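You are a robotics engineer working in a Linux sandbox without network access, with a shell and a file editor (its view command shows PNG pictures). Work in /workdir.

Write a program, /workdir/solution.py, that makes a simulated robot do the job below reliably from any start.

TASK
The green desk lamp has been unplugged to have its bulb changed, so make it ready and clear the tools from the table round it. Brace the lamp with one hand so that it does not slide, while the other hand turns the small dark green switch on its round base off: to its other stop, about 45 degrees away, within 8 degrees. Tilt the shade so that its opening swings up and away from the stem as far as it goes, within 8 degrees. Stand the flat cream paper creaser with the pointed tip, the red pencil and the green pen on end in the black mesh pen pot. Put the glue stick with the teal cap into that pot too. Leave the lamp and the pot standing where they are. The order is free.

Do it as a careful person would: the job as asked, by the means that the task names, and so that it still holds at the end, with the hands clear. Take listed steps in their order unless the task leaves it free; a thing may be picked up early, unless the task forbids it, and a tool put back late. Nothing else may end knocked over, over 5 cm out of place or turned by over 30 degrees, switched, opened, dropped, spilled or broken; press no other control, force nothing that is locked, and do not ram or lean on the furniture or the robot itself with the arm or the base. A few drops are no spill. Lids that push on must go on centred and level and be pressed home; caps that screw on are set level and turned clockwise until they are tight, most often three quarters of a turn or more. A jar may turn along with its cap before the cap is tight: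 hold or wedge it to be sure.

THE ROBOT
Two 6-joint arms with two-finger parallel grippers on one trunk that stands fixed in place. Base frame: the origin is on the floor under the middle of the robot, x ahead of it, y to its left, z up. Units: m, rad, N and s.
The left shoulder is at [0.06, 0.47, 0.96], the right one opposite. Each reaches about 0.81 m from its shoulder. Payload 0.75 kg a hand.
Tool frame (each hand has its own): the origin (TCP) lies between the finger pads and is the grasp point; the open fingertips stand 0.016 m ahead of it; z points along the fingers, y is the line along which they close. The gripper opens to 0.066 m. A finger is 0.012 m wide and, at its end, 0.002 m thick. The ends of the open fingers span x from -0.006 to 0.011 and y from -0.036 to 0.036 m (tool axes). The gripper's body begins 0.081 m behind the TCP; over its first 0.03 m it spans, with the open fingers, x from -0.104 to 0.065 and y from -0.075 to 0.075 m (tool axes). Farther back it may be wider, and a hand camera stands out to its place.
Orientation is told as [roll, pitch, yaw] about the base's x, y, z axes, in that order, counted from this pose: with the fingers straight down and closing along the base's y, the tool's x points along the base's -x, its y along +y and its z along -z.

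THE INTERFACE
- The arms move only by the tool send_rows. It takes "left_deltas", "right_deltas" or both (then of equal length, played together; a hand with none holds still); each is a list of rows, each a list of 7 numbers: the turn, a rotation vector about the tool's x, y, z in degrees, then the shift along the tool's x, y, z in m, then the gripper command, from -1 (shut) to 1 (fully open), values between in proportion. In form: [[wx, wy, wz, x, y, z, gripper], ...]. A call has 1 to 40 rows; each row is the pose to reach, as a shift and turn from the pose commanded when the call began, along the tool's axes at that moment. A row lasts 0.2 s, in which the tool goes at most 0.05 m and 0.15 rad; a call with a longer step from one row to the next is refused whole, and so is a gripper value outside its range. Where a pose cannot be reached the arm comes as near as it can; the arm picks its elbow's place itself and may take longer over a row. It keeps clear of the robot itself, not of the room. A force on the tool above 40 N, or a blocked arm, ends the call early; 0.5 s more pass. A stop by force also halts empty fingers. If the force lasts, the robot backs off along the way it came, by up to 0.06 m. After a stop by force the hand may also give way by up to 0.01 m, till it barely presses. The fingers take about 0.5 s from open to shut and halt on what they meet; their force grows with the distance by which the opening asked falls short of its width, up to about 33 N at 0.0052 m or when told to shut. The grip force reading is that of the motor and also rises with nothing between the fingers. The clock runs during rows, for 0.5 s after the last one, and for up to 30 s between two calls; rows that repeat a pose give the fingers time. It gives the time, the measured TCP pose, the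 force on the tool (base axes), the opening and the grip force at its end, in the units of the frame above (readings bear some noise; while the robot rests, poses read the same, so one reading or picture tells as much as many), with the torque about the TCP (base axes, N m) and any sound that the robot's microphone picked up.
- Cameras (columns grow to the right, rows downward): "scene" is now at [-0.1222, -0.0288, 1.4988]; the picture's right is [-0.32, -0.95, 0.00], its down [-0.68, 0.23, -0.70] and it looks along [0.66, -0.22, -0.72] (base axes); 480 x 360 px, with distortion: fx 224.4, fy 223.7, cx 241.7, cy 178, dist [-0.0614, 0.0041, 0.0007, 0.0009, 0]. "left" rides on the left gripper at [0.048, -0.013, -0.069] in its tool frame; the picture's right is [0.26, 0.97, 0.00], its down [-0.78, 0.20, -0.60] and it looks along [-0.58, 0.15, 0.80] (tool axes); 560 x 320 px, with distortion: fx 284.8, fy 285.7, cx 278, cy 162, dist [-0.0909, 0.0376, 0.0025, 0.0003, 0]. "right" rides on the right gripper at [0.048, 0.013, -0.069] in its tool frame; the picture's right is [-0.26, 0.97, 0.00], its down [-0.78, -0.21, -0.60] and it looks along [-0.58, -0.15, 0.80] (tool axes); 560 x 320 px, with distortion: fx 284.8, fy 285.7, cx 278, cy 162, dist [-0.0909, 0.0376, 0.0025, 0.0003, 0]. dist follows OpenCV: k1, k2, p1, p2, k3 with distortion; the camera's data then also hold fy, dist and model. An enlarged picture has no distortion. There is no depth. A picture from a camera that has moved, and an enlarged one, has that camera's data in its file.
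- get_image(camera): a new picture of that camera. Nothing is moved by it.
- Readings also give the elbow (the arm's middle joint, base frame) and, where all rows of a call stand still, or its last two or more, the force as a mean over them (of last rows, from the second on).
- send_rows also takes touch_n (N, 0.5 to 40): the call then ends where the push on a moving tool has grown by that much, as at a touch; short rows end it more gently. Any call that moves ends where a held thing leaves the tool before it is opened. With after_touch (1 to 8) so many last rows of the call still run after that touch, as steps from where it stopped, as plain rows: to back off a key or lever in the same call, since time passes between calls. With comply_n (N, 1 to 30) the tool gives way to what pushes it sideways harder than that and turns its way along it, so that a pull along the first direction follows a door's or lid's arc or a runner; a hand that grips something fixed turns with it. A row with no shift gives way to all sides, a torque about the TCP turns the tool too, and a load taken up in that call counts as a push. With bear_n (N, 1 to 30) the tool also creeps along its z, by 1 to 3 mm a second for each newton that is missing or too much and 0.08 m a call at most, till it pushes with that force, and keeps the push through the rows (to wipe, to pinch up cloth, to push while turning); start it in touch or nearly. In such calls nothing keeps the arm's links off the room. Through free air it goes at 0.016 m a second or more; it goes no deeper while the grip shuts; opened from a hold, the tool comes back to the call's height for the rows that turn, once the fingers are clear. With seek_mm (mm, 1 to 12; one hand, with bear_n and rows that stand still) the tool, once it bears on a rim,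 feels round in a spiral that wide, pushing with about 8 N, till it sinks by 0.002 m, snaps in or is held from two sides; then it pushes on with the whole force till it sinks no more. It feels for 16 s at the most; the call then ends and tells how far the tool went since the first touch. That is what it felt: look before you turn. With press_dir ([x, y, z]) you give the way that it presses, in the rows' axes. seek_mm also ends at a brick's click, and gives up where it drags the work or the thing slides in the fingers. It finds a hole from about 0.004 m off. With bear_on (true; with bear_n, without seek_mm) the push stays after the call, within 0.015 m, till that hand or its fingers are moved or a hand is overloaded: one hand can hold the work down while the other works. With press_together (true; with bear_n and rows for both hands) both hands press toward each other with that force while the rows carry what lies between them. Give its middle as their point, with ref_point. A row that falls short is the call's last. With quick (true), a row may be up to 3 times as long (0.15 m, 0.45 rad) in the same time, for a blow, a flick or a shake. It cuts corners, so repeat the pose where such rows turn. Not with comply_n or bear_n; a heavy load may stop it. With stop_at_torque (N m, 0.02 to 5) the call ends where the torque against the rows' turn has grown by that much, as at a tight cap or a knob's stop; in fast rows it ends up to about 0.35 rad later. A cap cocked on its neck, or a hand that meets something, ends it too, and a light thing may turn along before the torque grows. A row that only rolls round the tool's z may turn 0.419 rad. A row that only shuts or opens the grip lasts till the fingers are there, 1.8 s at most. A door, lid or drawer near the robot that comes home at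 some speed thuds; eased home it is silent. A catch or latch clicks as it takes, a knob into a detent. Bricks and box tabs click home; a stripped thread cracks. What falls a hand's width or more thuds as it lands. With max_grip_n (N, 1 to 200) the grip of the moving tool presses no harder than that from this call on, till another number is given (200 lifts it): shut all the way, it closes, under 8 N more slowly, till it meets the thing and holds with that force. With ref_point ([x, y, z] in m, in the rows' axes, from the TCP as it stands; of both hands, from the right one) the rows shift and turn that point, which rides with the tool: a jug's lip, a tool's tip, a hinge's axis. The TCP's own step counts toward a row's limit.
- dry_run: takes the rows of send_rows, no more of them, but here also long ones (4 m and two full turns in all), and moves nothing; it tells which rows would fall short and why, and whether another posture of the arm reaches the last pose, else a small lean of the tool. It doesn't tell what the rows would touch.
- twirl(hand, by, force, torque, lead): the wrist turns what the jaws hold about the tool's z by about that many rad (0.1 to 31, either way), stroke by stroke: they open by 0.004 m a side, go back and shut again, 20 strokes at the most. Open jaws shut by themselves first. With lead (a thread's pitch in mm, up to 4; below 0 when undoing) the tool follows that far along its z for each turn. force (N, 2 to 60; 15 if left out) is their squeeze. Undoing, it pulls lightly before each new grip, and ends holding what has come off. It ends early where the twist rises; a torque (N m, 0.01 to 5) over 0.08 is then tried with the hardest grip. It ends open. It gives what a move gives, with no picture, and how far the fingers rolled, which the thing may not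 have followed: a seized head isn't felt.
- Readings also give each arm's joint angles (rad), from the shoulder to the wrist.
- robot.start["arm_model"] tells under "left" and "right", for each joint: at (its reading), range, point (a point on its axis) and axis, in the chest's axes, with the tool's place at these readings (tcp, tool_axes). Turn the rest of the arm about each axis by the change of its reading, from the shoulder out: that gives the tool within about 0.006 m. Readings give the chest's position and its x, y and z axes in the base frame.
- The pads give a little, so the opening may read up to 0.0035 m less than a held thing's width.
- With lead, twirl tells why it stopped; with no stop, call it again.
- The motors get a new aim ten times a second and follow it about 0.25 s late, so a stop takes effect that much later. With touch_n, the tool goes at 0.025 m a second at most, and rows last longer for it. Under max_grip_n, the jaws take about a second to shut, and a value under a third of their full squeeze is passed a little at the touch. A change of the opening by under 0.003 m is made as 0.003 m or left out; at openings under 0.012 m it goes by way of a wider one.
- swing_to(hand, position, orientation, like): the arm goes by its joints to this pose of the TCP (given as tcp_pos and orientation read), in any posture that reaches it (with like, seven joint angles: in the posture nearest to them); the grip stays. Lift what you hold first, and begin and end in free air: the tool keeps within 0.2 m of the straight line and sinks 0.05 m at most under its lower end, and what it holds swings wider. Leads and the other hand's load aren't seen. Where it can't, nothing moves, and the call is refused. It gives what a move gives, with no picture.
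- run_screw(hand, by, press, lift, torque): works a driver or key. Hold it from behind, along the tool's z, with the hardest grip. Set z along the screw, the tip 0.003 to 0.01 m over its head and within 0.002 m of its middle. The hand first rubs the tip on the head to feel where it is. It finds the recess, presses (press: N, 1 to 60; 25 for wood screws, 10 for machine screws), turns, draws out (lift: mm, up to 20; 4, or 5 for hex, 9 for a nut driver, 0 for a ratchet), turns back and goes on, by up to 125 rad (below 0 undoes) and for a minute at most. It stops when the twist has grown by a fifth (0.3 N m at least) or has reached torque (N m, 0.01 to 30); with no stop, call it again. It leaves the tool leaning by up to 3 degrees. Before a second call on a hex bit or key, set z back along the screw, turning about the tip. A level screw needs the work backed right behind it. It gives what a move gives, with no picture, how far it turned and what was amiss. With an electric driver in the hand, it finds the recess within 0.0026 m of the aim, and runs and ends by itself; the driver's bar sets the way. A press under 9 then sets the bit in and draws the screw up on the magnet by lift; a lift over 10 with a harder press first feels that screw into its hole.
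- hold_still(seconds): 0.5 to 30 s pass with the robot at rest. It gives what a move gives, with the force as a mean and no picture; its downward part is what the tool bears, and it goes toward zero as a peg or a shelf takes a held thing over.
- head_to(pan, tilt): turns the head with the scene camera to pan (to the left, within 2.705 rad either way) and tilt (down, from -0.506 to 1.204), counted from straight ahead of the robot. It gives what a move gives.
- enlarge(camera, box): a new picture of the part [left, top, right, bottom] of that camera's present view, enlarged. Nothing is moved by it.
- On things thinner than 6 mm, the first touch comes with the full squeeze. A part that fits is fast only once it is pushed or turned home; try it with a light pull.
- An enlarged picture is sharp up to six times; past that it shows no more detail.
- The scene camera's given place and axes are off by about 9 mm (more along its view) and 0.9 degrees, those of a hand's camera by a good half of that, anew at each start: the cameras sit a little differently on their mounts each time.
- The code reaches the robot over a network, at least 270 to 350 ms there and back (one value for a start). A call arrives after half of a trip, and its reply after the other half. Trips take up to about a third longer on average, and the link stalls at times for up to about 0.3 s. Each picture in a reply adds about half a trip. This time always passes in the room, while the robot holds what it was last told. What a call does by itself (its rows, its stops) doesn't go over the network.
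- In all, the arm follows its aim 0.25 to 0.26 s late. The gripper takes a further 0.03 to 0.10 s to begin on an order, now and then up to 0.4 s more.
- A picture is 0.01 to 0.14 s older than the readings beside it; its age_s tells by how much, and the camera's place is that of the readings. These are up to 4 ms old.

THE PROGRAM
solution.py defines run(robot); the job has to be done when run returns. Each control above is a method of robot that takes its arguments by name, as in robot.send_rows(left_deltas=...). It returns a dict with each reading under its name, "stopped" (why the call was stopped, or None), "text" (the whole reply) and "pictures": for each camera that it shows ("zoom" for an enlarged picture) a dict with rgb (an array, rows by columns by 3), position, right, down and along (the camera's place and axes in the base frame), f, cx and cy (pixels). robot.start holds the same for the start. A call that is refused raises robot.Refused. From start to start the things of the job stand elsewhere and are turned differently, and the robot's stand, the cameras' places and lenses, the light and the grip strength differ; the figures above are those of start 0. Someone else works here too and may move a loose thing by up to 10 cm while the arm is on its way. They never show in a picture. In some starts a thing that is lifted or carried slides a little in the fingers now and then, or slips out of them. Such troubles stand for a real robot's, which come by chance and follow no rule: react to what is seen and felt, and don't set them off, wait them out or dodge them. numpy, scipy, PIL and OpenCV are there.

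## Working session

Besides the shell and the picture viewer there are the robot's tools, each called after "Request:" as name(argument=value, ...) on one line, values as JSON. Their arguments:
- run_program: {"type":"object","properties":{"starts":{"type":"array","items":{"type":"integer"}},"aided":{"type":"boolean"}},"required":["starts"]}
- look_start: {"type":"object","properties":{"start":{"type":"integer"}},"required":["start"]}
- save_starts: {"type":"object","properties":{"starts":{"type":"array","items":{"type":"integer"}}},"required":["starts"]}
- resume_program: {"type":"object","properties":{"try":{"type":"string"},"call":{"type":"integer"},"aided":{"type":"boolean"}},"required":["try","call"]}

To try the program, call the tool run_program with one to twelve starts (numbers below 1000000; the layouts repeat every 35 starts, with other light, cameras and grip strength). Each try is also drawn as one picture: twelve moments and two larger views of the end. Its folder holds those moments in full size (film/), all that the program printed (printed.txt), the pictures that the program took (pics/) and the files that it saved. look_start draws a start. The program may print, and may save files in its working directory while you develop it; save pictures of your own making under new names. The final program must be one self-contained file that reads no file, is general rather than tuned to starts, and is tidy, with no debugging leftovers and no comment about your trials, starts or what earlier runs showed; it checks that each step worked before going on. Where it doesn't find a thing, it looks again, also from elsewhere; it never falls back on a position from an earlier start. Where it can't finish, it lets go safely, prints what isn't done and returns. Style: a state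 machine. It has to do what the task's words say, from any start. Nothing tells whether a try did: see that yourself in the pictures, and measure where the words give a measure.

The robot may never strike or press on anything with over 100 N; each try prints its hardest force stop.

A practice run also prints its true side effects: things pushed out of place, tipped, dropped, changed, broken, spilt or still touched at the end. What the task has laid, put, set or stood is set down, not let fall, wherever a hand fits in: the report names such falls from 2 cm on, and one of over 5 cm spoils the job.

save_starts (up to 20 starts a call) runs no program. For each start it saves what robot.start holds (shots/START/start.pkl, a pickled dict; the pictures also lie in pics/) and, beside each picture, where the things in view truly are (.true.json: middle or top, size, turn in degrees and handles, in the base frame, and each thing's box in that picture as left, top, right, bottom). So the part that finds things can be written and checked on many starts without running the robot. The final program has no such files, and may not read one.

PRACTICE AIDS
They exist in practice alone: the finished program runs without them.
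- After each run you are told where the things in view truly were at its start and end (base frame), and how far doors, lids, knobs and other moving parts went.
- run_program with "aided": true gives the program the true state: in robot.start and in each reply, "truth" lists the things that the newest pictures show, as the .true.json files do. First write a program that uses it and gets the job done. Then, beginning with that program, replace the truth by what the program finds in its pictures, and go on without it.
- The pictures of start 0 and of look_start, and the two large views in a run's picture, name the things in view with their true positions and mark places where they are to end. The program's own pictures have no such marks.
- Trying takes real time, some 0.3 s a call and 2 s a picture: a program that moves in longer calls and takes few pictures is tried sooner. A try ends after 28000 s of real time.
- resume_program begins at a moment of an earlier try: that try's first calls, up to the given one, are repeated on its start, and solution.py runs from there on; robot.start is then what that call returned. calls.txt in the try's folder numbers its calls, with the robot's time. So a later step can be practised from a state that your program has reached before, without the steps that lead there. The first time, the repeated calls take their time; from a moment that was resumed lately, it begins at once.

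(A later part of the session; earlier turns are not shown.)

```bash
cd /workdir && wc -l src/*.py && cat src/30_things.py
```

```text
   147 src/10_geometry.py
   351 src/20_views.py
   480 src/30_things.py
   199 src/40_planning.py
   219 src/50_arm.py
   324 src/60_plans.py
   388 src/70_job.py
  2108 total


# ---------------------------------------------------------------- outlines

def outline_rows(points, colour, depth, tangent=0.0, outward=0.0, radius=0.0):
    """Places where a colour should end: beside a tangent by a radius, or in an outward direction.

    Sizes are given in mm; depth is how far the colour reaches inward from there.
    """
    rows = np.zeros((len(points), 12))
    rows[:, :3], rows[:, 3:6], rows[:, 6:9] = np.array(points) / 1000, tangent, outward
    rows[:, 9], rows[:, 10], rows[:, 11] = np.divide(radius, 1000), np.divide(depth, 1000), colour
    return rows


def flanks(start, end, radii, colour, count):
    """Both sides of a cone."""
    share = (np.arange(count) + 0.5) / count
    points = start + share[:, None] * np.subtract(end, start)
    radius = np.interp(share, [0, 1], np.broadcast_to(radii, 2))
    return np.concatenate([outline_rows(points, colour, radius, way * np.subtract(end, start), radius=radius)
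                           for way in (1, -1)])


def circle(height, radius, colour, depth, count, way=1):
    """A circle round the z axis with the colour inside it (way 1) or outside it (way -1)."""
    spokes = ring(0, 1, count)
    return outline_rows(radius * spokes + height * UP, colour, depth, outward=way * spokes)


def band(start, end, radius, colour, count):
    """A coloured stretch of a rod that lies along x."""
    ends = outline_rows([(start, 0, 0), (end, 0, 0)], colour, 8, outward=[(-1, 0, 0), (1, 0, 0)])
    return np.r_[flanks((start, 0, 0), (end, 0, 0), radius, colour, count), ends]


def contrast(view, outline, origins, axes, reach):
    """For each pose and each row of the outline, how much the colour drops there; NaN if unseen."""
    points, tangent, outward = (outline[:, k:k + 3] @ np.swapaxes(axes, -1, -2) for k in (0, 3, 6))
    points = points + origins[:, None]
    rays = unit(points - view.position)
    across = unit(np.cross(tangent, rays) + outward - rays * (outward * rays).sum(-1, keepdims=True) + 1e-9)
    radius, depth, colour = outline[:, 9:10], outline[:, 10:11], outline[:, 11]
    return (view.colour_at(points + across * (radius - np.minimum(reach, depth)), colour)
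            - view.colour_at(points + across * (radius + reach), colour))


def likeness(views, outline, origins, axes, reach):
    """How well an outline at each of these poses fits the pictures, summed over them."""
    axes = np.broadcast_to(axes, (len(origins), 3, 3))
    batches = [(origins[k:k + 2000], axes[k:k + 2000]) for k in range(0, len(origins), 2000)]
    return sum(np.concatenate([np.nansum(contrast(view, outline, *batch, reach), 1) for batch in batches])
               for view in views) / len(outline)


def evidence(views, outline, origin, axes, reach=0.0025):
    """The mean contrast over what is seen of an outline, and how many whole outlines that amounts to."""
    drops = np.array([contrast(view, outline, origin[None], axes[None], reach) for view in views])
    seen = np.isfinite(drops).sum()
    return np.nansum(drops) / max(seen, 1), seen / len(outline)


def climb(score, guess, spread, reaches=(0.004, 0.003, 0.002, 0.002, 0.0015, 0.0015, 0.0012, 0.0012)):
    """The parameters near a guess at which score(parameters, reach) is highest."""
    rng = np.random.default_rng(0)
    guess, shape = np.array(guess, float), np.diag(np.square(spread))
    for reach in reaches:
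        trials = rng.multivariate_normal(guess, shape, 60 * len(guess))
        trials[0] = guess
        best = trials[np.argsort(-score(trials, reach))[:6 * len(guess)]]
        step = best.mean(0) - guess
        guess, shape = guess + step, 0.1 * shape + np.atleast_2d(np.cov(best.T)) + 0.5 * np.outer(step, step)
    return guess


def best_apart(trials, scores, spacing, count):
    """The best few trials that differ from each other by more than the spacing."""
    trials, chosen = trials[np.argsort(-scores)[:500]], []
    while len(trials) and len(chosen) < count:
        chosen.append(trials[0])
        trials = trials[np.any(np.abs(trials - trials[0]) > spacing, 1)]
    return chosen


def search(score, trials, spread, count=4):
    """The best parameters: the most promising trials are each refined."""
    starts = best_apart(trials, score(trials, 0.004), 3 * np.array(spread), count)
    peaks = np.array([climb(score, start, spread) for start in starts])
    return peaks[score(peaks, 0.002).argmax()]


def sight(views, outline, poses, trials, spread, cost=lambda trials: 0, count=4):
    """The pose of a family that fits the pictures best, with the evidence for it."""
    def score(values, reach):
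        return likeness(views, outline, *poses(values), reach) - cost(values)

    if len(trials) > 3000:
        trials = trials[np.argsort(cost(trials) - likeness(views, outline[::3], *poses(trials), 0.004))[:3000]]
    return sighting(views, outline, poses, search(score, trials, spread, count))


def sighting(views, outline, poses, values):
    centre, axes = (part[0] for part in poses(values[None]))
    clarity, seen = evidence(views, outline, centre, axes)
    return SimpleNamespace(values=values, centre=centre, axes=axes, clarity=clarity, seen=seen)


def scatter(spreads, count):
    """Trials strewn round zero, with zero itself first."""
    return np.random.default_rng(0).normal(size=(count, len(spreads))) * spreads * (np.arange(count) > 0)[:, None]


def spots(view, colour, z, step=4):
    """Where the patches of a colour in a picture would be, if they were at this height."""
    rows, columns = np.nonzero(blur(np.nan_to_num(view.colours[colour]), 1.5)[::step, ::step] > 0.35)
    return view.on_level(step * np.c_[columns, rows], z) if len(rows) else np.zeros((0, 3))


def on_table(xy, height=0.0):
    return np.c_[xy[:, :2], np.full(len(xy), TABLE + height)]


# ---------------------------------------------------------------- the things

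class Lamp:
    """The desk lamp. Its own x points the way the shade swings; angles count from the stops to reach."""

    STEM = np.array([(0, 0, 55), (-3.5, 0.3, 133), (-13.4, 1.7, 203), (-22.9, 5, 263), (-25.1, 4.2, 303),
                     (-17.1, 2.7, 348)])
    SHADE = np.array([(0, 19.8), (40.2, 23.8), (58.5, 40.8), (72.2, 44), (113.2, 53.9)])
    LEVER = np.array([(0, 2.8), (39, 3.7)])
    # For each moving part: its pivot, its axis, and its own axes (z along the part) when at the stop.
    HINGES = {"shade": (np.array([0, 0, 0.375]), np.array([0, 1.0, 0]),
                        about_y(-0.611) @ about_z(0.497) @ about_y(np.pi - 0.602)),
              "switch": (np.array([0.013, -0.0663, 0.024]), heading(-2.182), about_z(-0.611) @ about_y(1.083))}
    BASE = np.r_[circle(1, 85.5, LAMP_GREEN, 20, 40), circle(13.5, 85.5, LAMP_GREEN, 20, 40)]
    STALK = np.concatenate([flanks(a, b, 6, LAMP_GREEN, 4) for a, b in zip(STEM, STEM[1:])])
    OUTLINES = {"shade": np.concatenate([circle(t, r, LAMP_GREEN, 15, n) for (t, r), n in zip(SHADE[::2], (12, 24, 48))]
                                        + [flanks(t * UP, u * UP, (r, s), LAMP_GREEN, 6)
                                           for (t, r), (u, s) in (SHADE[:2], SHADE[3:])]),
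                "switch": np.r_[flanks(2 * UP, 36 * UP, (2.6, 3.5), DARK_GREEN, 10),
                                outline_rows([39 * UP], DARK_GREEN, 6, outward=UP)]}

    def __init__(self):
        self.place, self.found = np.zeros(5), False
        self.angles = {"shade": np.radians(36), "switch": np.radians(45)}

    def frame(self, place=None):
        """A place holds x, y, yaw and a tilt about x and y: the stiff cord may prop up one side of the base."""
        place = self.place if place is None else place
        tilt = place[..., 3:5] @ np.eye(3)[:2]
        origin = place[..., :3] * [1, 1, 0] + np.multiply.outer(TABLE + 0.0855 * length(tilt), UP)
        return origin, turn(tilt) @ about_z(place[..., 2])

    def part_frame(self, part, angle=None, place=None):
        origin, axes = self.frame(place)
        pivot, axis, at_stop = self.HINGES[part]
        angle = self.angles[part] if angle is None else angle
        return origin + axes @ pivot, axes @ turn(np.multiply.outer(angle, axis)) @ at_stop

    def hinge(self, part):
        return self.frame()[1] @ self.HINGES[part][1]

    def part_cones(self, part, angle=None):
        origin, axes = self.part_frame(part, angle)
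        profile = (self.SHADE if part == "shade" else self.LEVER) / 1000
        return [(origin + t * axes[:, 2], origin + u * axes[:, 2], r, s)
                for (t, r), (u, s) in zip(profile, profile[1:])]

    def base_cones(self):
        origin, axes = self.frame()
        layers = (0, 0.0135, 0.0855, 0.0855), (0.0135, 0.025, 0.0855, 0.062), (0.025, 0.058, 0.027, 0.012)
        return [(origin + low * axes[:, 2], origin + high * axes[:, 2], r, s) for low, high, r, s in layers]

    def stem_cones(self):
        origin, axes = self.frame()
        points = origin + self.STEM @ axes.T / 1000
        return [(a, b, 0.006, 0.006) for a, b in zip(points, points[1:])]

    def cones(self):
        return self.base_cones() + self.stem_cones() + self.part_cones("shade") + self.part_cones("switch")

    def score(self, views, trials, reach):
        """Trials hold a place and the angle of the shade."""
        place = trials[:, :5]
        return (likeness(views, self.BASE, *self.frame(place), reach)
                + likeness(views, self.STALK, *self.frame(place), reach)
                + likeness(views, self.OUTLINES["shade"], *self.part_frame("shade", trials[:, 5], place), 1.5 * reach)
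                + likeness(views, self.OUTLINES["switch"], *self.part_frame("switch", None, place), reach)
                - 2 * length(place[:, 3:]))

    def find(self, views):
        """Look for its base wherever the first view shows its colour. Tells whether it was found."""
        centres = spots(views[0], LAMP_GREEN, TABLE + 0.02, 6)
        if len(centres) == 0:
            return False
        centre = search(lambda xy, reach: likeness(views[:1], self.BASE, on_table(xy), np.eye(3), 2 * reach),
                        centres[:, :2], [0.004] * 2, 1)
        if evidence(views[:1], self.BASE, at_height(centre, TABLE), np.eye(3), 0.008)[0] < 0.4:
            return False
        tilts = np.r_[np.zeros((1, 2)), ring(0, 0.022, 6)[:, :2], ring(0, 0.05, 12)[:, :2]]
        yaw, tilt = combinations(np.arange(-np.pi, np.pi, 0.05), np.arange(len(tilts)))
        trials = np.c_[np.tile(centre, (len(yaw), 1)), yaw, tilts[tilt], np.full(len(yaw), self.angles["shade"])]
        best = search(partial(self.score, views), trials, [0.003, 0.003, 0.07, 0.015, 0.015, 0.04], 6)
        self.place, self.found = best[:5], True
        return True

    def track(self, views):
        """Refine where the lamp stands. Tells whether the first view shows it still about there."""
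        start, spread = np.r_[self.place, self.angles["shade"]], np.array([0.003, 0.003, 0.03, 0.005, 0.005, 0.05])

        def score(trials, reach):
            return self.score(views, trials, reach) - 0.01 * length((trials - start) / spread) ** 2

        self.place = climb(score, start, spread)[:5]
        clarity, seen = evidence(views[:1], self.BASE, *self.frame())
        return clarity > 0.3 or seen < 0.2

    def offset(self, view, spread):
        """By how much the lamp seems shifted to a hand's camera."""
        parts = [(np.r_[self.BASE, self.STALK], *self.frame())]
        parts += [(self.OUTLINES[part], *self.part_frame(part)) for part in self.angles]

        def score(shifts, reach):
            return (sum(likeness([view], outline, origin + shifts, axes, reach * spread / 0.003)
                        for outline, origin, axes in parts)
                    - 0.003 * (length(shifts) / spread) ** 2)

        return climb(score, np.zeros(3), [spread] * 3)

    def measure(self, part, views):
        """Measure a part's angle, allowing for a small error in its pivot. Tells whether the pictures show it."""
        spread = {"shade": 0.005, "switch": 0.0025}[part]

        def poses(trials):
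            pivot, axes = self.part_frame(part, trials[:, 0])
            return pivot + trials[:, 1:], axes

        trials = np.array(combinations(np.radians(np.arange(-9.0, 60, 3)), *[np.array([-spread, 0, spread])] * 3)).T
        best = sight(views, self.OUTLINES[part], poses, trials, [0.04] + [spread / 2] * 3,
                     lambda trials: 0.005 * (length(trials[:, 1:]) / spread) ** 2 + ramp(trials[:, 0], -0.14, -0.7))
        if best.clarity * best.seen < 0.3:
            return False
        self.angles[part] = best.values[0]
        return True


class Pot:
    RADIUS, HEIGHT, FLOOR = 0.04, 0.098, 0.004
    OUTLINE = np.r_[circle(2, 39, GREY, 8, 36), circle(96, 40, GREY, 1.5, 24), circle(96, 36.5, GREY, 1.5, 24, -1),
                    flanks(0 * UP, 96 * UP, 39, GREY, 8)]

    def __init__(self):
        self.centre, self.found = np.zeros(3), False

    def cones(self):
        return [(self.centre, self.centre + self.HEIGHT * UP, self.RADIUS, self.RADIUS)]

    def hidden(self, view):
        return evidence([view], self.OUTLINE, self.centre, np.eye(3))[1] < 0.6

    def wall_distance(self, points):
        offset = points - self.centre
        return np.hypot(length(offset[..., :2]) - self.RADIUS + 0.002,
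                        np.maximum(offset[..., 2] - self.HEIGHT + 0.002, 0)) - 0.002

    @staticmethod
    def roundness(views, xy):
        """How well edges follow the foot and the rim of a pot at each of these places."""
        batches = [on_table(xy[k:k + 2000])[:, None] for k in range(0, len(xy), 2000)]
        loops = [ring(z * UP, 0.0385, 36) for z in (0.002, 0.096)]
        return sum(np.concatenate([np.nansum(view.edges_along(centres + loop), 1) for centres in batches])
                   for view in views for loop in loops) / 72

    def find(self, views):
        """Look for the pot near where it was, or else all over the table. Tells whether it was found."""
        around, extent = (self.centre[:2], [0.13, 0.13]) if self.found else (np.array([0.48, 0.0]), [0.3, 0.5])
        trials = around + np.array(combinations(*[np.arange(-half, half, 0.004) for half in extent])).T
        best = sight(views, self.OUTLINE, lambda xy: (on_table(xy), about_z(0 * xy[:, 0])), trials, [0.002] * 2,
                     lambda xy: 0.15 * self.found * ramp(length(xy - around), 0.005, 0.03) - self.roundness(views, xy))
        stayed = self.found and length(best.centre - self.centre) < 0.02
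        needed = 0.45 if stayed else 0.62
        if best.seen < 0.5 or best.clarity + self.roundness(views, best.values[None])[0] / best.seen < needed:
            return False
        if best.seen > 0.7 or not stayed:
            self.centre = best.centre
        self.found = True
        return True


class Tool:
    """A thing for the pot: a rod along its own x, with its width along y.

    Its place is "table", "hand", "pot", or None while that is not known.
    """

    def __init__(self, name, size, holds, colour, colour_at, outline, stands=False):
        """Sizes in mm. It can be gripped at the holds along it; its main colour is centred on colour_at."""
        self.name, self.outline, self.stands = name, outline, stands
        self.colour, self.colour_at = colour, colour_at / 1000
        (self.length, self.width, self.thickness), self.holds = np.array(size) / 1000, np.array(holds) / 1000
        self.place, self.centre, self.axes = None, np.zeros(3), np.eye(3)
        # A view of the table in which the tool's own place is hidden, so that all its likenesses are other things.
        self.background = None

    def put(self, place, centre, axes):
        self.place, self.centre, self.axes = place, centre, axes

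    def ends(self):
        return self.centre + np.outer([-0.5, 0.5], self.length * self.axes[:, 0])

    def upright(self):
        return self.axes[2, 0] > 0.7

    def cones(self):
        return [(*self.ends(), self.width / 2, self.width / 2)]

    def balls(self, centre, axes):
        radius = max(self.thickness / 2, 0.0035)
        reaches = np.array([self.length, self.width]) / 2 - radius
        rows = [np.linspace(-reach, reach, int(1.8 + 2 * reach / (0.008 + radius))) for reach in reaches]
        places = np.array(combinations(*rows)).T
        return np.c_[centre + places @ axes[:, :2].T, np.full(len(places), radius)]

    def resting(self, trials, upright):
        """Poses on the table for rows of x, y and yaw."""
        if upright:
            return on_table(trials, self.length / 2), about_z(trials[:, 2]) @ about_y(-np.pi / 2)
        return on_table(trials, self.thickness / 2), about_z(trials[:, 2])

    def sight_on_table(self, views):
        """The likeliest pose on the table, wherever the views show its colour and the background doesn't."""
        found, background = [SimpleNamespace(clarity=0, seen=0)], self.background
        for upright in (False, True)[:1 + self.stands]:
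            height = self.length / 2 + self.colour_at if upright else self.thickness / 2
            marks = np.concatenate([spots(view, self.colour, TABLE + height) for view in views])
            marks = marks[np.all((marks[:, :2] > TableMap.LOW) & (marks[:, :2] < TableMap.HIGH), 1)]
            if background and len(marks):
                marks = marks[~(background.colour_at(marks[:, None], self.colour)[:, 0] > 0.25)]
            if len(marks):
                yaws = [0.0] if upright else np.arange(0, 2 * np.pi, 0.09)
                index, yaw = combinations(np.arange(0, len(marks), 1 + len(marks) // 1500), yaws)
                trials = np.c_[(marks[index] - (not upright) * self.colour_at * heading(yaw))[:, :2], yaw]
                best = sight(views, self.outline, partial(self.resting, upright=upright), trials,
                             [0.003, 0.003, 0.04], count=6)
                if background:
                    best.clarity -= max(0, np.prod(evidence([background], self.outline, best.centre, best.axes)))
                best.clarity *= 1.15 if upright else 1
                found.append(best)
        return max(found, key=lambda one: one.clarity * one.seen)

    def sight_nearby(self, views):
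        """The likeliest pose on the table close to the present one."""
        upright, spreads = self.upright(), np.array([0.006, 0.006, 0.05])
        start = np.r_[self.centre[:2], bearing(self.axes[:, 1]) - np.pi / 2]
        return sight(views, self.outline, lambda steps: self.resting(start + steps * [1, 1, not upright], upright),
                     scatter(spreads, 1500), spreads / 3, lambda steps: 0.005 * length(steps / spreads) ** 2)

    def sight_in_grip(self, scene, hand, tcp, axes, grip):
        """The likeliest pose in the fingers, where it may have slid or swivelled from its last pose in the grip.

        A pose scores by the length of edge that it explains. Trials hold three shifts and two turns
        in the grip, and by how much the whole hand seems shifted to the scene camera.
        """
        spreads = np.array([0.01, 0.002, 0.004, 0.2, 0.02, 0.003, 0.003, 0.003])
        frame = np.array([grip[1][:, 0], [0, 1, 0], np.cross(grip[1][:, 0], [0, 1, 0])])
        lengthwise = np.abs(self.outline[:, 6]) < 0.5

        def poses(steps):
            swivel = turn(steps[:, 3:5] @ frame[1:])
            centres = PADS + np.einsum("nij,nj->ni", swivel, grip[0] - PADS + steps[:, :3] @ frame)
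            return tcp + centres @ axes.T, axes @ swivel @ grip[1]

        def explained(view, centres, tool_axes, reach, usual_distance, least):
            rays = centres[:, None] + self.outline[:, :3] @ np.swapaxes(tool_axes, 1, 2) - view.position
            slant = np.where(lengthwise, length(np.cross(unit(rays), tool_axes[:, None, :, 0])), 1)
            weight = slant * usual_distance / np.maximum(length(rays), 0.05)
            drops = contrast(view, self.outline, centres, tool_axes, reach)
            return np.nansum((drops - least) * weight, 1) / len(self.outline)

        def score(steps, reach):
            centres, tool_axes = poses(steps)
            cost = np.log1p((steps[:, :4] / spreads[:4] * [3, 1, 1, 3]) ** 2).sum(1)
            cost += length(steps[:, 4:] / spreads[4:]) ** 2 / 2
            return (explained(scene, centres + steps[:, 5:], tool_axes, reach, length(tcp - scene.position), 0.05)
                    + explained(hand, centres, tool_axes, 0.6 * reach, 0.07, 0.3) - 0.015 * cost)

        trials = np.r_[scatter(spreads / 3, 1000), scatter(spreads * [1.5, 0.5, 1, 1.5, 0.5, 0.5, 0.5, 0.5], 5000)]
        fine = np.array([0.002, 0.001, 0.0015, 0.03, 0.01, 0.002, 0.002, 0.002])
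        still, moved = climb(score, 0 * fine, fine / [2, 1, 1, 3, 1, 1, 1, 1]), search(score, trials, fine)
        gain = np.diff(score(np.array([still, moved]), 0.002))[0]
        return sighting([scene, hand], self.outline, poses, moved if gain > (0.07 if self.stands else 0.045) else still)

    def sight_in_pot(self, views, pot):
        """The likeliest pose in the pot, either end up: by where its foot is and where it passes the rim's level."""
        room, rng = Pot.RADIUS - 0.002 - self.thickness / 2, np.random.default_rng(0)

        def poses(trials, way):
            along = unit(np.c_[trials[:, 2:4] - trials[:, :2], np.full(len(trials), Pot.HEIGHT - Pot.FLOOR)])
            across = unit(np.cross(along, heading(trials[:, 4])))
            foot = pot.centre + np.c_[trials[:, :2], np.full(len(trials), Pot.FLOOR)]
            return foot + along * self.length / 2, np.stack([way * along, across, way * np.cross(along, across)], -1)

        def cost(trials):
            return 20 * np.maximum(length(trials[:, :4].reshape(-1, 2, 2)) - room, 0).sum(1)

        places = room * rng.uniform(size=(6000, 2, 1)) ** 0.3 * heading(rng.uniform(0, 2 * np.pi, (6000, 2)))[..., :2]
        trials = np.c_[places.reshape(-1, 4), rng.uniform(0, np.pi, len(places))]
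        found = [sight(views, self.outline, partial(poses, way=way), trials, [0.004, 0.004, 0.002, 0.002, 0.4], cost, 3)
                 for way in (1, -1)]
        return max(found, key=lambda one: one.clarity * one.seen)


def the_tools():
    """The four things for the pot, with their outlines."""
    cap_spokes = ring(0, 1, 12)[:, [2, 0, 1]]
    glue = np.r_[flanks((-46, 0, 0), (6, 0, 0), 12, WHITE, 6), flanks((10, 0, 0), (46, 0, 0), 12.3, TEAL, 7),
                 outline_rows(12 * cap_spokes + (45, 0, 0), TEAL, 10, outward=cap_spokes)]
    pen = np.r_[band(-62, 20, 5, PEN_GREEN, 10), band(20, 55, 4.8, BLACK, 4)]
    blade = np.array([(x, y * np.interp(x, [52, 85], [11, 1]), 0) for x in np.arange(-80, 81, 10) for y in (-1, 1)])
    creaser = np.r_[outline_rows(blade, WHITE, np.abs(blade[:, 1]), outward=np.sign(blade) * [0, 1, 0]),
                    outline_rows([(-85, y, 0) for y in (-6, -2, 2, 6)], WHITE, 10, outward=(-1, 0, 0))]
    pencil = np.r_[band(-63, 71, 3.7, RED, 14), band(-76, -64, 3.7, WHITE, 1)]
    return [Tool("glue stick", (97, 25, 25), (-41, -35, 35, 41), TEAL, 29, glue, stands=True),
            Tool("pen", (142, 10.4, 10), (-48, -38, 36, 46), PEN_GREEN, -21, pen),
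            Tool("paper creaser", (170, 22, 5), (-60, -45, 42), WHITE, -15, creaser),
            Tool("pencil", (172, 7.6, 7.4), (-56, -42, 42, 58), RED, 4, pencil)]


def grown(cones, margin):
    return [(a - margin * unit(b - a), b + margin * unit(b - a), r + margin, s + margin) for a, b, r, s in cones]


def cone_corners(start, end, start_radius, end_radius):
    """Points whose hull is a cone."""
    along = unit(end - start)
    across = unit(np.cross(along, [0.3, 0.9, 0.01]))
    spokes = turn(np.outer(np.linspace(0, 2 * np.pi, 16, endpoint=False), along)) @ across
    return np.r_[start + start_radius * spokes, end + end_radius * spokes]


class Clutter:
    """The room taken by the pale things on the table (cord, plug, bottles), carved out of several pictures."""

    CELL, HEIGHT, LOOP_HEIGHT, LOOP_REACH, SPECK = 0.005, 0.17, 0.11, 0.21, 15

    def __init__(self, views, known_cones, lamp):
        self.low = np.r_[TableMap.LOW, TABLE + self.CELL]
        axes = [np.arange(low, high, self.CELL)
                for low, high in zip(self.low, np.r_[TableMap.HIGH, TABLE + self.HEIGHT])]
        points = np.stack(np.meshgrid(*axes, indexing="ij"), -1)
        votes = np.array([self.vote(view, points.reshape(len(points), -1, 3), known_cones, 0.08 if k else 0.3)
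                          for k, view in enumerate(views)])
        votes = votes.reshape(-1, *points.shape[:-1])
        possible, count = (votes >= 0).all(0), votes.sum(0)
        standing = np.logical_and.accumulate(possible & (count >= 2), 2)
        loop = (length((points - lamp)[..., :2]) < self.LOOP_REACH) & (points[..., 2] < TABLE + self.LOOP_HEIGHT)
        taken = standing | binary_propagation(standing & loop, np.ones((3, 3, 3)),
                                              possible & loop & (count + votes[0] >= 3))
        pieces = label(taken, np.ones((3, 3, 3)))[0]
        self.taken = taken & (np.bincount(pieces.ravel()) > self.SPECK)[pieces]
        self.distances = distance_transform_edt(~self.taken) * self.CELL

    @staticmethod
    def vote(view, points, known_cones, least):
        """1 where a picture shows something pale, -1 where it shows something else, 0 where it can't tell."""
        bare = View(view.picture, view.position, view.axes, view.clear.copy())
        bare.hide([cone_corners(*cone) for cone in grown(known_cones, 0.002)])
        pale = (np.nan_to_num(np.maximum(view.colours[WHITE], view.colours[TEAL])) > least).astype(np.uint8)
        pale = cv2.morphologyEx(pale, cv2.MORPH_OPEN, np.ones((3, 3), np.uint8))
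        unsure = cv2.dilate(pale | (1 - bare.clear), np.ones((7, 7), np.uint8))
        marks = cv2.dilate(pale, np.ones((3, 3), np.uint8)) + unsure
        marks, seen = bare.resample(points, marks)
        return (marks.astype(np.int8) - 1) * (seen & ((points - view.position) @ view.axes[:, 2] > 0.05))

    def distance(self, points):
        index = (points - self.low) / self.CELL
        inside = np.clip(np.round(index), 0, np.array(self.distances.shape) - 1).astype(int)
        return np.hypot(self.distances[inside[..., 0], inside[..., 1], inside[..., 2]],
                        length(index - inside) * self.CELL)
```

```bash
cd /workdir && cat src/70_job.py
```

```text
# ---------------------------------------------------------------- the job

class Job:
    """The state machine. Each state is a method that returns the next state, or None at the end."""

    ATTEMPTS = 7
    CLOSE_ENOUGH = {"switch": np.radians(6), "shade": np.radians(5.5)}

    def __init__(self, robot):
        self.rig = Rig(robot)
        self.desk = Desk(self.rig)
        self.lamp, self.pot, self.arms = self.desk.lamp, self.desk.pot, self.desk.arms
        self.tools = {tool.name: tool for tool in self.desk.tools}
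        # The glue stick goes first: it stands near the lamp and is easily knocked over.
        self.attempts = dict.fromkeys(["glue stick", "switch", "shade", "pen", "paper creaser", "pencil"], 0)
        self.task, self.plan, self.grasp = None, None, None
        self.failed, self.setbacks = None, 0

    def run(self):
        state = self.calibrate
        while state:
            try:
                state = state()
            except Trouble as trouble:
                print(f"Setback in {state.__name__}: {trouble}.")
                self.failed, self.setbacks = state, self.setbacks + 1
                state = self.recover if self.setbacks < 6 else self.give_up if self.setbacks == 6 else self.report

    @property
    def tool(self):
        return self.tools.get(self.task)

    def done(self, task):
        if task in self.tools:
            return self.tools[task].place == "pot"
        return self.lamp.angles[task] < self.CLOSE_ENOUGH[task]

    # Moves and looks that several states use

    def go(self, arm, q):
        """Move through free air."""
        arm.follow(self.desk.space(arm).route(arm.joints(), q), 0.25)

    def carry(self, q):
        arm, grip = self.grasp.arm, self.grasp.grip
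        space = self.desk.space(arm, None, self.tool, grip)
        arm.follow(space.route(arm.joints(), q, partial(self.desk.drop_risk, arm, grip)), 0.18)

    def withdraw(self, arm):
        """Let go, and take the hand away from what it worked on and out of the scene camera's view."""
        if arm.holds():
            arm.set_opening(arm.opening() + GOING)
        arm.back_off()
        if travel(arm.joints(), HOME) > 0.05:
            self.go(arm, HOME)
        if not arm.anchored:
            arm.anchor()

    def look(self, arm, target, distance, direction):
        self.go(arm, self.desk.plan_look(arm, np.array(target), distance, direction).q[0])
        if arm.opening() < MAX_OPENING - 0.01:
            arm.set_opening(MAX_OPENING)
        if not self.rig.calibration.matches[arm.side]:
            self.rig.calibration.fit_fingertips(arm.side, self.rig.picture(arm.name))
        return self.rig.hand_look(arm)

    def look_round(self, find):
        """Look with the hands' cameras from one place after another, till find(views) succeeds."""
        places, distance = ((0.4, 0.35, 0.2), (0.4, 0.08, 0.0), (0.62, 0.15, 0.3)), 0.36 if self.lamp.found else 0.58
        for arm in self.arms:
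            found = any(find([self.look(arm, (x, y * arm.side, TABLE), distance, (ahead, -0.4 * arm.side, -1))])
                        for x, y, ahead in places)
            self.withdraw(arm)
            if found:
                return True
        return False

    def pot_close_up(self):
        return self.rig.close_up([ring(self.pot.centre, 0.14), ring(self.pot.centre + 0.2 * UP, 0.08)])

    def part_close_up(self, part):
        if part == "switch":
            return self.rig.close_up(ring(self.lamp.frame()[0] + 0.02 * UP, 0.11))
        return self.rig.close_up(ring(self.lamp.part_frame("shade")[0] - 0.05 * UP, 0.15))

    def locate(self, tool, table_views, pot_views=()):
        """Decide from the pictures whether a tool is on the table or in the pot. Tells whether it was seen."""
        outside = tool.sight_on_table(table_views)
        plain = min(outside.clarity, outside.seen) > 0.5 and length((outside.centre - self.pot.centre)[:2]) > Pot.RADIUS
        # Glare can wash a tool's colour out, so a faint trace will do where it lay before.
        if not plain and tool.place == "table" and evidence(table_views, tool.outline, tool.centre, tool.axes)[0] > 0.2:
            return True
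        inside = None if plain and tool.place == "table" else tool.sight_in_pot(pot_views or table_views, self.pot)
        if plain and (inside is None or outside.clarity > inside.clarity + 0.2):
            tool.put("table", outside.centre, outside.axes)
        elif pot_views and inside.clarity > (0.2 if tool.place == "pot" else 0.3):
            tool.put("pot", inside.centre, inside.axes)
        else:
            tool.place = None
        return tool.place is not None

    def fresh_table(self):
        self.desk.table = TableMap(self.rig.tiles([0.17, 0.72], [-0.5, 0.0, 0.5]))
        return self.desk.table

    def find_lamp(self, views):
        views = views + [self.rig.calibration.scene_view(self.rig.overview)]
        if not self.lamp.find(views) and not self.look_round(lambda more: self.lamp.find(more + views)):
            raise Trouble("the lamp is not to be seen")

    def survey(self, hand_views=(), pot_view=None):
        """Find the lamp, the pot and the tools again, those in the pot only if there is a view into it."""
        table, stood = self.fresh_table(), self.pot.centre
        if not (self.desk.clutter and self.lamp.track([table, self.part_close_up("shade")])):
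            self.find_lamp([table, *hand_views])
        if not self.pot.find([table]):
            self.pot.found = False
            if not self.pot.find([table]) and not self.look_round(self.pot.find):
                raise Trouble("the pot is not to be seen")
        self.lamp.measure("shade", [self.part_close_up("shade")])
        pot_views = [self.pot_close_up(), pot_view] if pot_view else []
        for tool in self.desk.tools:
            if tool.place == "pot" and not pot_view:
                tool.centre = tool.centre + self.pot.centre - stood
            elif not self.locate(tool, [table] + pot_views[1:] * (tool.place != "table"), pot_views) and hand_views:
                self.locate(tool, hand_views)

    def survey_with_pot(self):
        arm = min(self.arms, key=lambda arm: length(shoulder(arm.side) - self.pot.centre))
        self.withdraw(self.desk.other(arm))
        view = self.look(arm, self.pot.centre + 0.08 * UP, 0.27, (0, -0.35 * arm.side, -1))
        self.withdraw(arm)
        self.survey(pot_view=view)

    def sight_lamp(self, arm, low):
        """Look at the lamp from close by, at its base if low. Gives by how much it seems shifted to that hand."""
        before = self.lamp.place.copy()
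        hand, scene = self.rig.hand_look(arm), self.part_close_up("switch")
        if not self.lamp.track([scene]) or length((self.lamp.place - before)[:2]) > 0.012:
            raise Trouble("the lamp has been moved")
        if low:
            self.lamp.track([scene, hand])
        return self.lamp.offset(hand, 0.002 if low else 0.005)

    def sight_grip(self, more_points=np.zeros((0, 3))):
        """See how the tool lies in the fingers now. Gives the scene camera's view."""
        arm, tool = self.grasp.arm, self.tool
        if not arm.holds():
            raise Trouble(f"the {tool.name} is no longer in the fingers")
        hand = self.rig.hand_look(arm).unmasked()
        tcp, axes = arm.pose()
        scene = self.rig.close_up(np.r_[ring(tcp + axes @ self.grasp.grip[0], 0.13), more_points])
        found = tool.sight_in_grip(scene, hand, tcp, axes, self.grasp.grip)
        slid = length(tool.balls(found.centre, found.axes) - tool.balls(*self.held_pose())).max()
        if found.clarity > 0.25 and slid > 0.006:
            self.grasp.grip = relative(tcp, axes, found.centre, found.axes)
        return scene

    def held_pose(self):
        tcp, axes = self.grasp.arm.pose()
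        return tcp + axes @ self.grasp.grip[0], axes @ self.grasp.grip[1]

    def sight_grip_and_pot(self):
        scene = self.sight_grip(ring(self.pot.centre, 0.14))
        if not self.pot.find([scene]) and not self.pot.hidden(scene):
            raise Trouble("the pot is not to be seen")

    # States: getting ready and choosing

    def calibrate(self):
        """Map the table and match each hand's pictures with it: one from afar, then two from near the lamp."""
        calibration, looks = self.rig.calibration, []
        for arm in self.arms:
            arm.follow([arm.joints(), HOME], free=False)
            arm.anchor()
        self.rig.map_table()
        for near in (False, True):
            self.find_lamp([self.fresh_table()])
            x, y, _ = self.lamp.frame()[0]
            for arm in self.arms:
                side = arm.side
                aims = [((x, y + 0.07 * side), (-0.1, -0.8 * side)), ((x - 0.07, y + 0.05 * side), (0.7, -0.2 * side))]
                for target, slant in aims if near else [((0.36, 0.32 * side), (0.15, 0))]:
                    view = self.look(arm, (*target, TABLE), 0.3, (*slant, -1))
                    looks.append((view, side, arm.read_joints(), calibration.play[side]))
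                self.withdraw(arm)
        if not all(calibration.matches.values()):
            raise Trouble("a hand's pictures don't match the table")
        views = [View(view.picture, *calibration.hand_pose(side, q, play=play), view.clear)
                 for view, side, q, play in looks]
        self.survey(views)
        self.desk.note_surroundings(views)
        return self.choose

    def review(self):
        for arm in self.arms:
            self.withdraw(arm)
        self.survey()
        return self.choose

    def choose(self):
        """Take the next task in order; one that keeps failing lets the others go first."""
        left = [task for task, count in self.attempts.items() if count < self.ATTEMPTS and not self.done(task)]
        if not left:
            return self.report
        self.task, self.setbacks = min(left, key=lambda task: self.attempts[task] // 3), 0
        self.attempts[self.task] += 1
        if self.tool is None:
            return self.brace
        return self.reach if self.tool.place else self.search

    def search(self):
        tool = self.tool
        self.survey_with_pot()
        if not tool.place and not self.look_round(partial(self.locate, tool)):
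            self.attempts[self.task] += 2
            raise Trouble(f"the {tool.name} is not to be seen")
        return self.reach if tool.place == "table" else self.choose

    # States: the lamp

    def brace(self):
        self.plan = self.desk.plan_braced_push(self.task)
        brace, planned = self.plan.brace, self.lamp.frame()[0]
        arm = brace.arm
        arm.set_opening(0.045)
        self.go(arm, brace.q[0])
        shift = self.sight_lamp(arm, low=True) + self.lamp.frame()[0] - planned
        arm.way_out = [-HOVER * brace.axes[:, 2]]
        arm.line(brace.tcps[-1] + shift, brace.axes, settle=True)
        arm.set_opening(0.0)
        if not 0.005 < arm.opening() < 0.018:
            raise Trouble("the fingers missed the stem")
        return self.push

    def push(self):
        push, arm = self.plan.push, self.plan.push.arm
        arm.set_opening(0.0)
        self.go(arm, push.q[0])
        shift = self.sight_lamp(arm, low=self.task == "switch")
        tcps = self.desk.push_path(self.task, push.axes[None], push.offsets[None], push.overlaps[None], 5)[0][0] + shift
        q = solve_line(arm.side, tcps, push.axes)[0]
        arm.way_out = [-HOVER * push.axes[:, 2]]
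        arm.line(tcps[1], push.axes, settle=True)
        arm.way_out.insert(0, 2.5 * PUSHES[self.task][1] * unit(tcps[2] - tcps[-1]))
        arm.press_along(np.r_[q[3:], q[-1:]])
        arm.back_off()
        return self.check_part

    def check_part(self):
        """Measure the part's angle; if it doesn't show, look at it along its hinge."""
        arm, part = self.plan.push.arm, self.task
        hand = self.rig.hand_look(arm)
        self.withdraw(arm)
        if not self.lamp.measure(part, [hand, self.part_close_up(part)]):
            self.withdraw(self.desk.other(arm))
            pivot, hinge = self.lamp.part_frame(part)[0], self.lamp.hinge(part)
            hand = self.look(arm, pivot, 0.22, np.sign(hinge @ (pivot - shoulder(arm.side))) * hinge - 0.7 * UP)
            self.withdraw(arm)
            self.lamp.measure(part, [hand, self.part_close_up(part)])
        return self.review

    # States: the tools

    def reach(self):
        tool = self.tool
        self.grasp = self.desk.plan_grasp(tool)
        arm = self.grasp.arm
        arm.set_opening(self.grasp.opening)
        self.go(arm, self.grasp.q[0])
        hand = self.rig.hand_look(arm)
        found = tool.sight_nearby([hand, hand, self.rig.close_up(ring(tool.centre, 0.13))])
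        if found.clarity < 0.45:
            tool.place = None
            raise Trouble(f"the {tool.name} is not where it was")
        as_planned = length(found.centre - tool.centre) < 0.015
        tool.put("table", found.centre, found.axes)
        if as_planned:
            return self.take
        self.withdraw(arm)
        return self.choose

    def take(self):
        tool, arm = self.tool, self.grasp.arm
        tcp, axes = hand_for(self.grasp.grip, tool.centre, tool.axes)
        arm.way_out = [-HOVER * axes[:, 2]]
        arm.line(tcp - 0.008 * axes[:, 2] + 0.002 * UP, axes, settle=True)
        arm.line(tcp - 0.002 * UP * (tool.thickness < 0.012), axes, 0.03, free=False)
        if arm.force()[2] > 10:
            arm.line(arm.pose()[0], free=False)
        arm.set_opening(0.0)
        if not tool.thickness - 0.005 < arm.opening() < tool.width + 0.004 or not arm.holds():
            raise Trouble(f"the fingers missed the {tool.name}")
        tool.place, arm.way_out = "hand", self.desk.plan_lift(arm, tool, self.grasp.grip)
        arm.back_off()
        self.sight_grip()
        return self.put_down if self.grasp.takers else self.aim

    def aim(self):
        """Bring the tool over the pot, and keep correcting till both are seen where the plan has them."""
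        tool, arm, near = self.tool, self.grasp.arm, None
        for _ in range(5):
            self.plan = best_of(self.desk.gentlest_insert(arm, tool, self.grasp.grip, finely=True, near=near),
                                f"there is no way into the pot with the {tool.name}")
            pot, grip, near = self.pot.centre, self.grasp.grip, self.plan.q[0]
            self.carry(near)
            self.sight_grip_and_pot()
            slid = length(tool.balls(*grip) - tool.balls(*self.grasp.grip)).max()
            if length(self.pot.centre - pot) < 0.008 and slid < 0.008:
                foot = self.plan.axes.T @ (self.plan.feet - self.plan.tcps[3])
                moved = self.grasp.grip[0] + self.grasp.grip[1] @ grip[1].T @ (foot - grip[0]) - foot
                self.plan.tcps = self.plan.tcps + self.pot.centre - pot - self.plan.axes @ moved
                return self.insert
        raise Trouble(f"the {tool.name} doesn't stay over the pot")

    def insert(self):
        tool, arm, plan = self.tool, self.grasp.arm, self.plan
        arm.line(plan.tcps[0] - 0.01 * plan.upward, plan.axes, settle=True)
        arm.way_out = [plan.tcps[0] - plan.tcps[3]]
        arm.line(plan.tcps[3], plan.axes, 0.06, free=False)
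        self.sight_grip_and_pot()
        tool.put("hand", *self.held_pose())
        foot = min(tool.ends(), key=lambda end: end[2])
        if length((foot - self.pot.centre)[:2]) > Pot.RADIUS - 0.002 or foot[2] > plan.feet[2] + 0.018:
            raise Trouble(f"the {tool.name} did not go down into the pot")
        return self.release

    def release(self):
        tool, arm, plan = self.tool, self.grasp.arm, self.plan
        tool.place = "pot"
        arm.way_out = [plan.tcps[5] - plan.tcps[4], 0.04 * UP]
        arm.set_opening(tool.width + GOING)
        arm.back_off()
        return self.check_pot

    def check_pot(self):
        self.survey_with_pot()
        return self.choose

    def put_down(self):
        tool, arm, takers = self.tool, self.grasp.arm, self.grasp.takers
        self.grasp.takers = ()
        plan = best_of(self.desk.plan_put_down(arm, tool, self.grasp.grip, takers),
                       f"there is no room to lay the {tool.name} down")
        self.carry(plan.q[-1])
        self.sight_grip()
        tcp, axes = hand_for(self.grasp.grip, plan.centre, plan.tool_axes)
        arm.line(tcp + 0.015 * UP, axes, settle=True)
        arm.way_out = [0.06 * UP]
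        arm.line(tcp, axes, 0.03, free=False)
        tool.put("table", plan.centre, plan.tool_axes)
        arm.way_out = [-HOVER * axes[:, 2]]
        arm.set_opening(tool.width + GOING)
        return self.review

    # States: setbacks and the end

    def recover(self):
        """Set down what is held, come clear of everything and look afresh."""
        self.rig.call("hold_still", seconds=1.0)
        if self.tool and self.tool.place == "hand":
            if self.grasp.arm.holds():
                self.grasp.arm.back_off()
                lay_down = self.grasp.takers or self.failed == self.put_down or self.setbacks > 2
                return self.put_down if lay_down else self.aim
            self.tool.place = None
        return self.review if self.desk.clutter else self.calibrate

    def give_up(self):
        for arm in self.arms:
            if self.tool and self.tool.place == "hand" and arm is self.grasp.arm:
                tcp, axes = arm.pose()
                lowest = (tcp + self.tool.balls(*self.grasp.grip)[:, :3] @ axes.T)[:, 2].min()
                arm.line(tcp - (lowest - TABLE - self.tool.thickness / 2) * UP, speed=0.04, free=False)
                self.tool.place, arm.way_out = None, [0.08 * UP]
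            self.withdraw(arm)
        return self.report

    def report(self):
        undone = [f"the {task} is not {'in the pot' if task in self.tools else 'at its stop'}"
                  for task in self.attempts if not self.done(task)]
        print("Not done: " + "; ".join(undone) + "." if undone else "The job is done.")


def run(robot):
    Job(robot).run()
```

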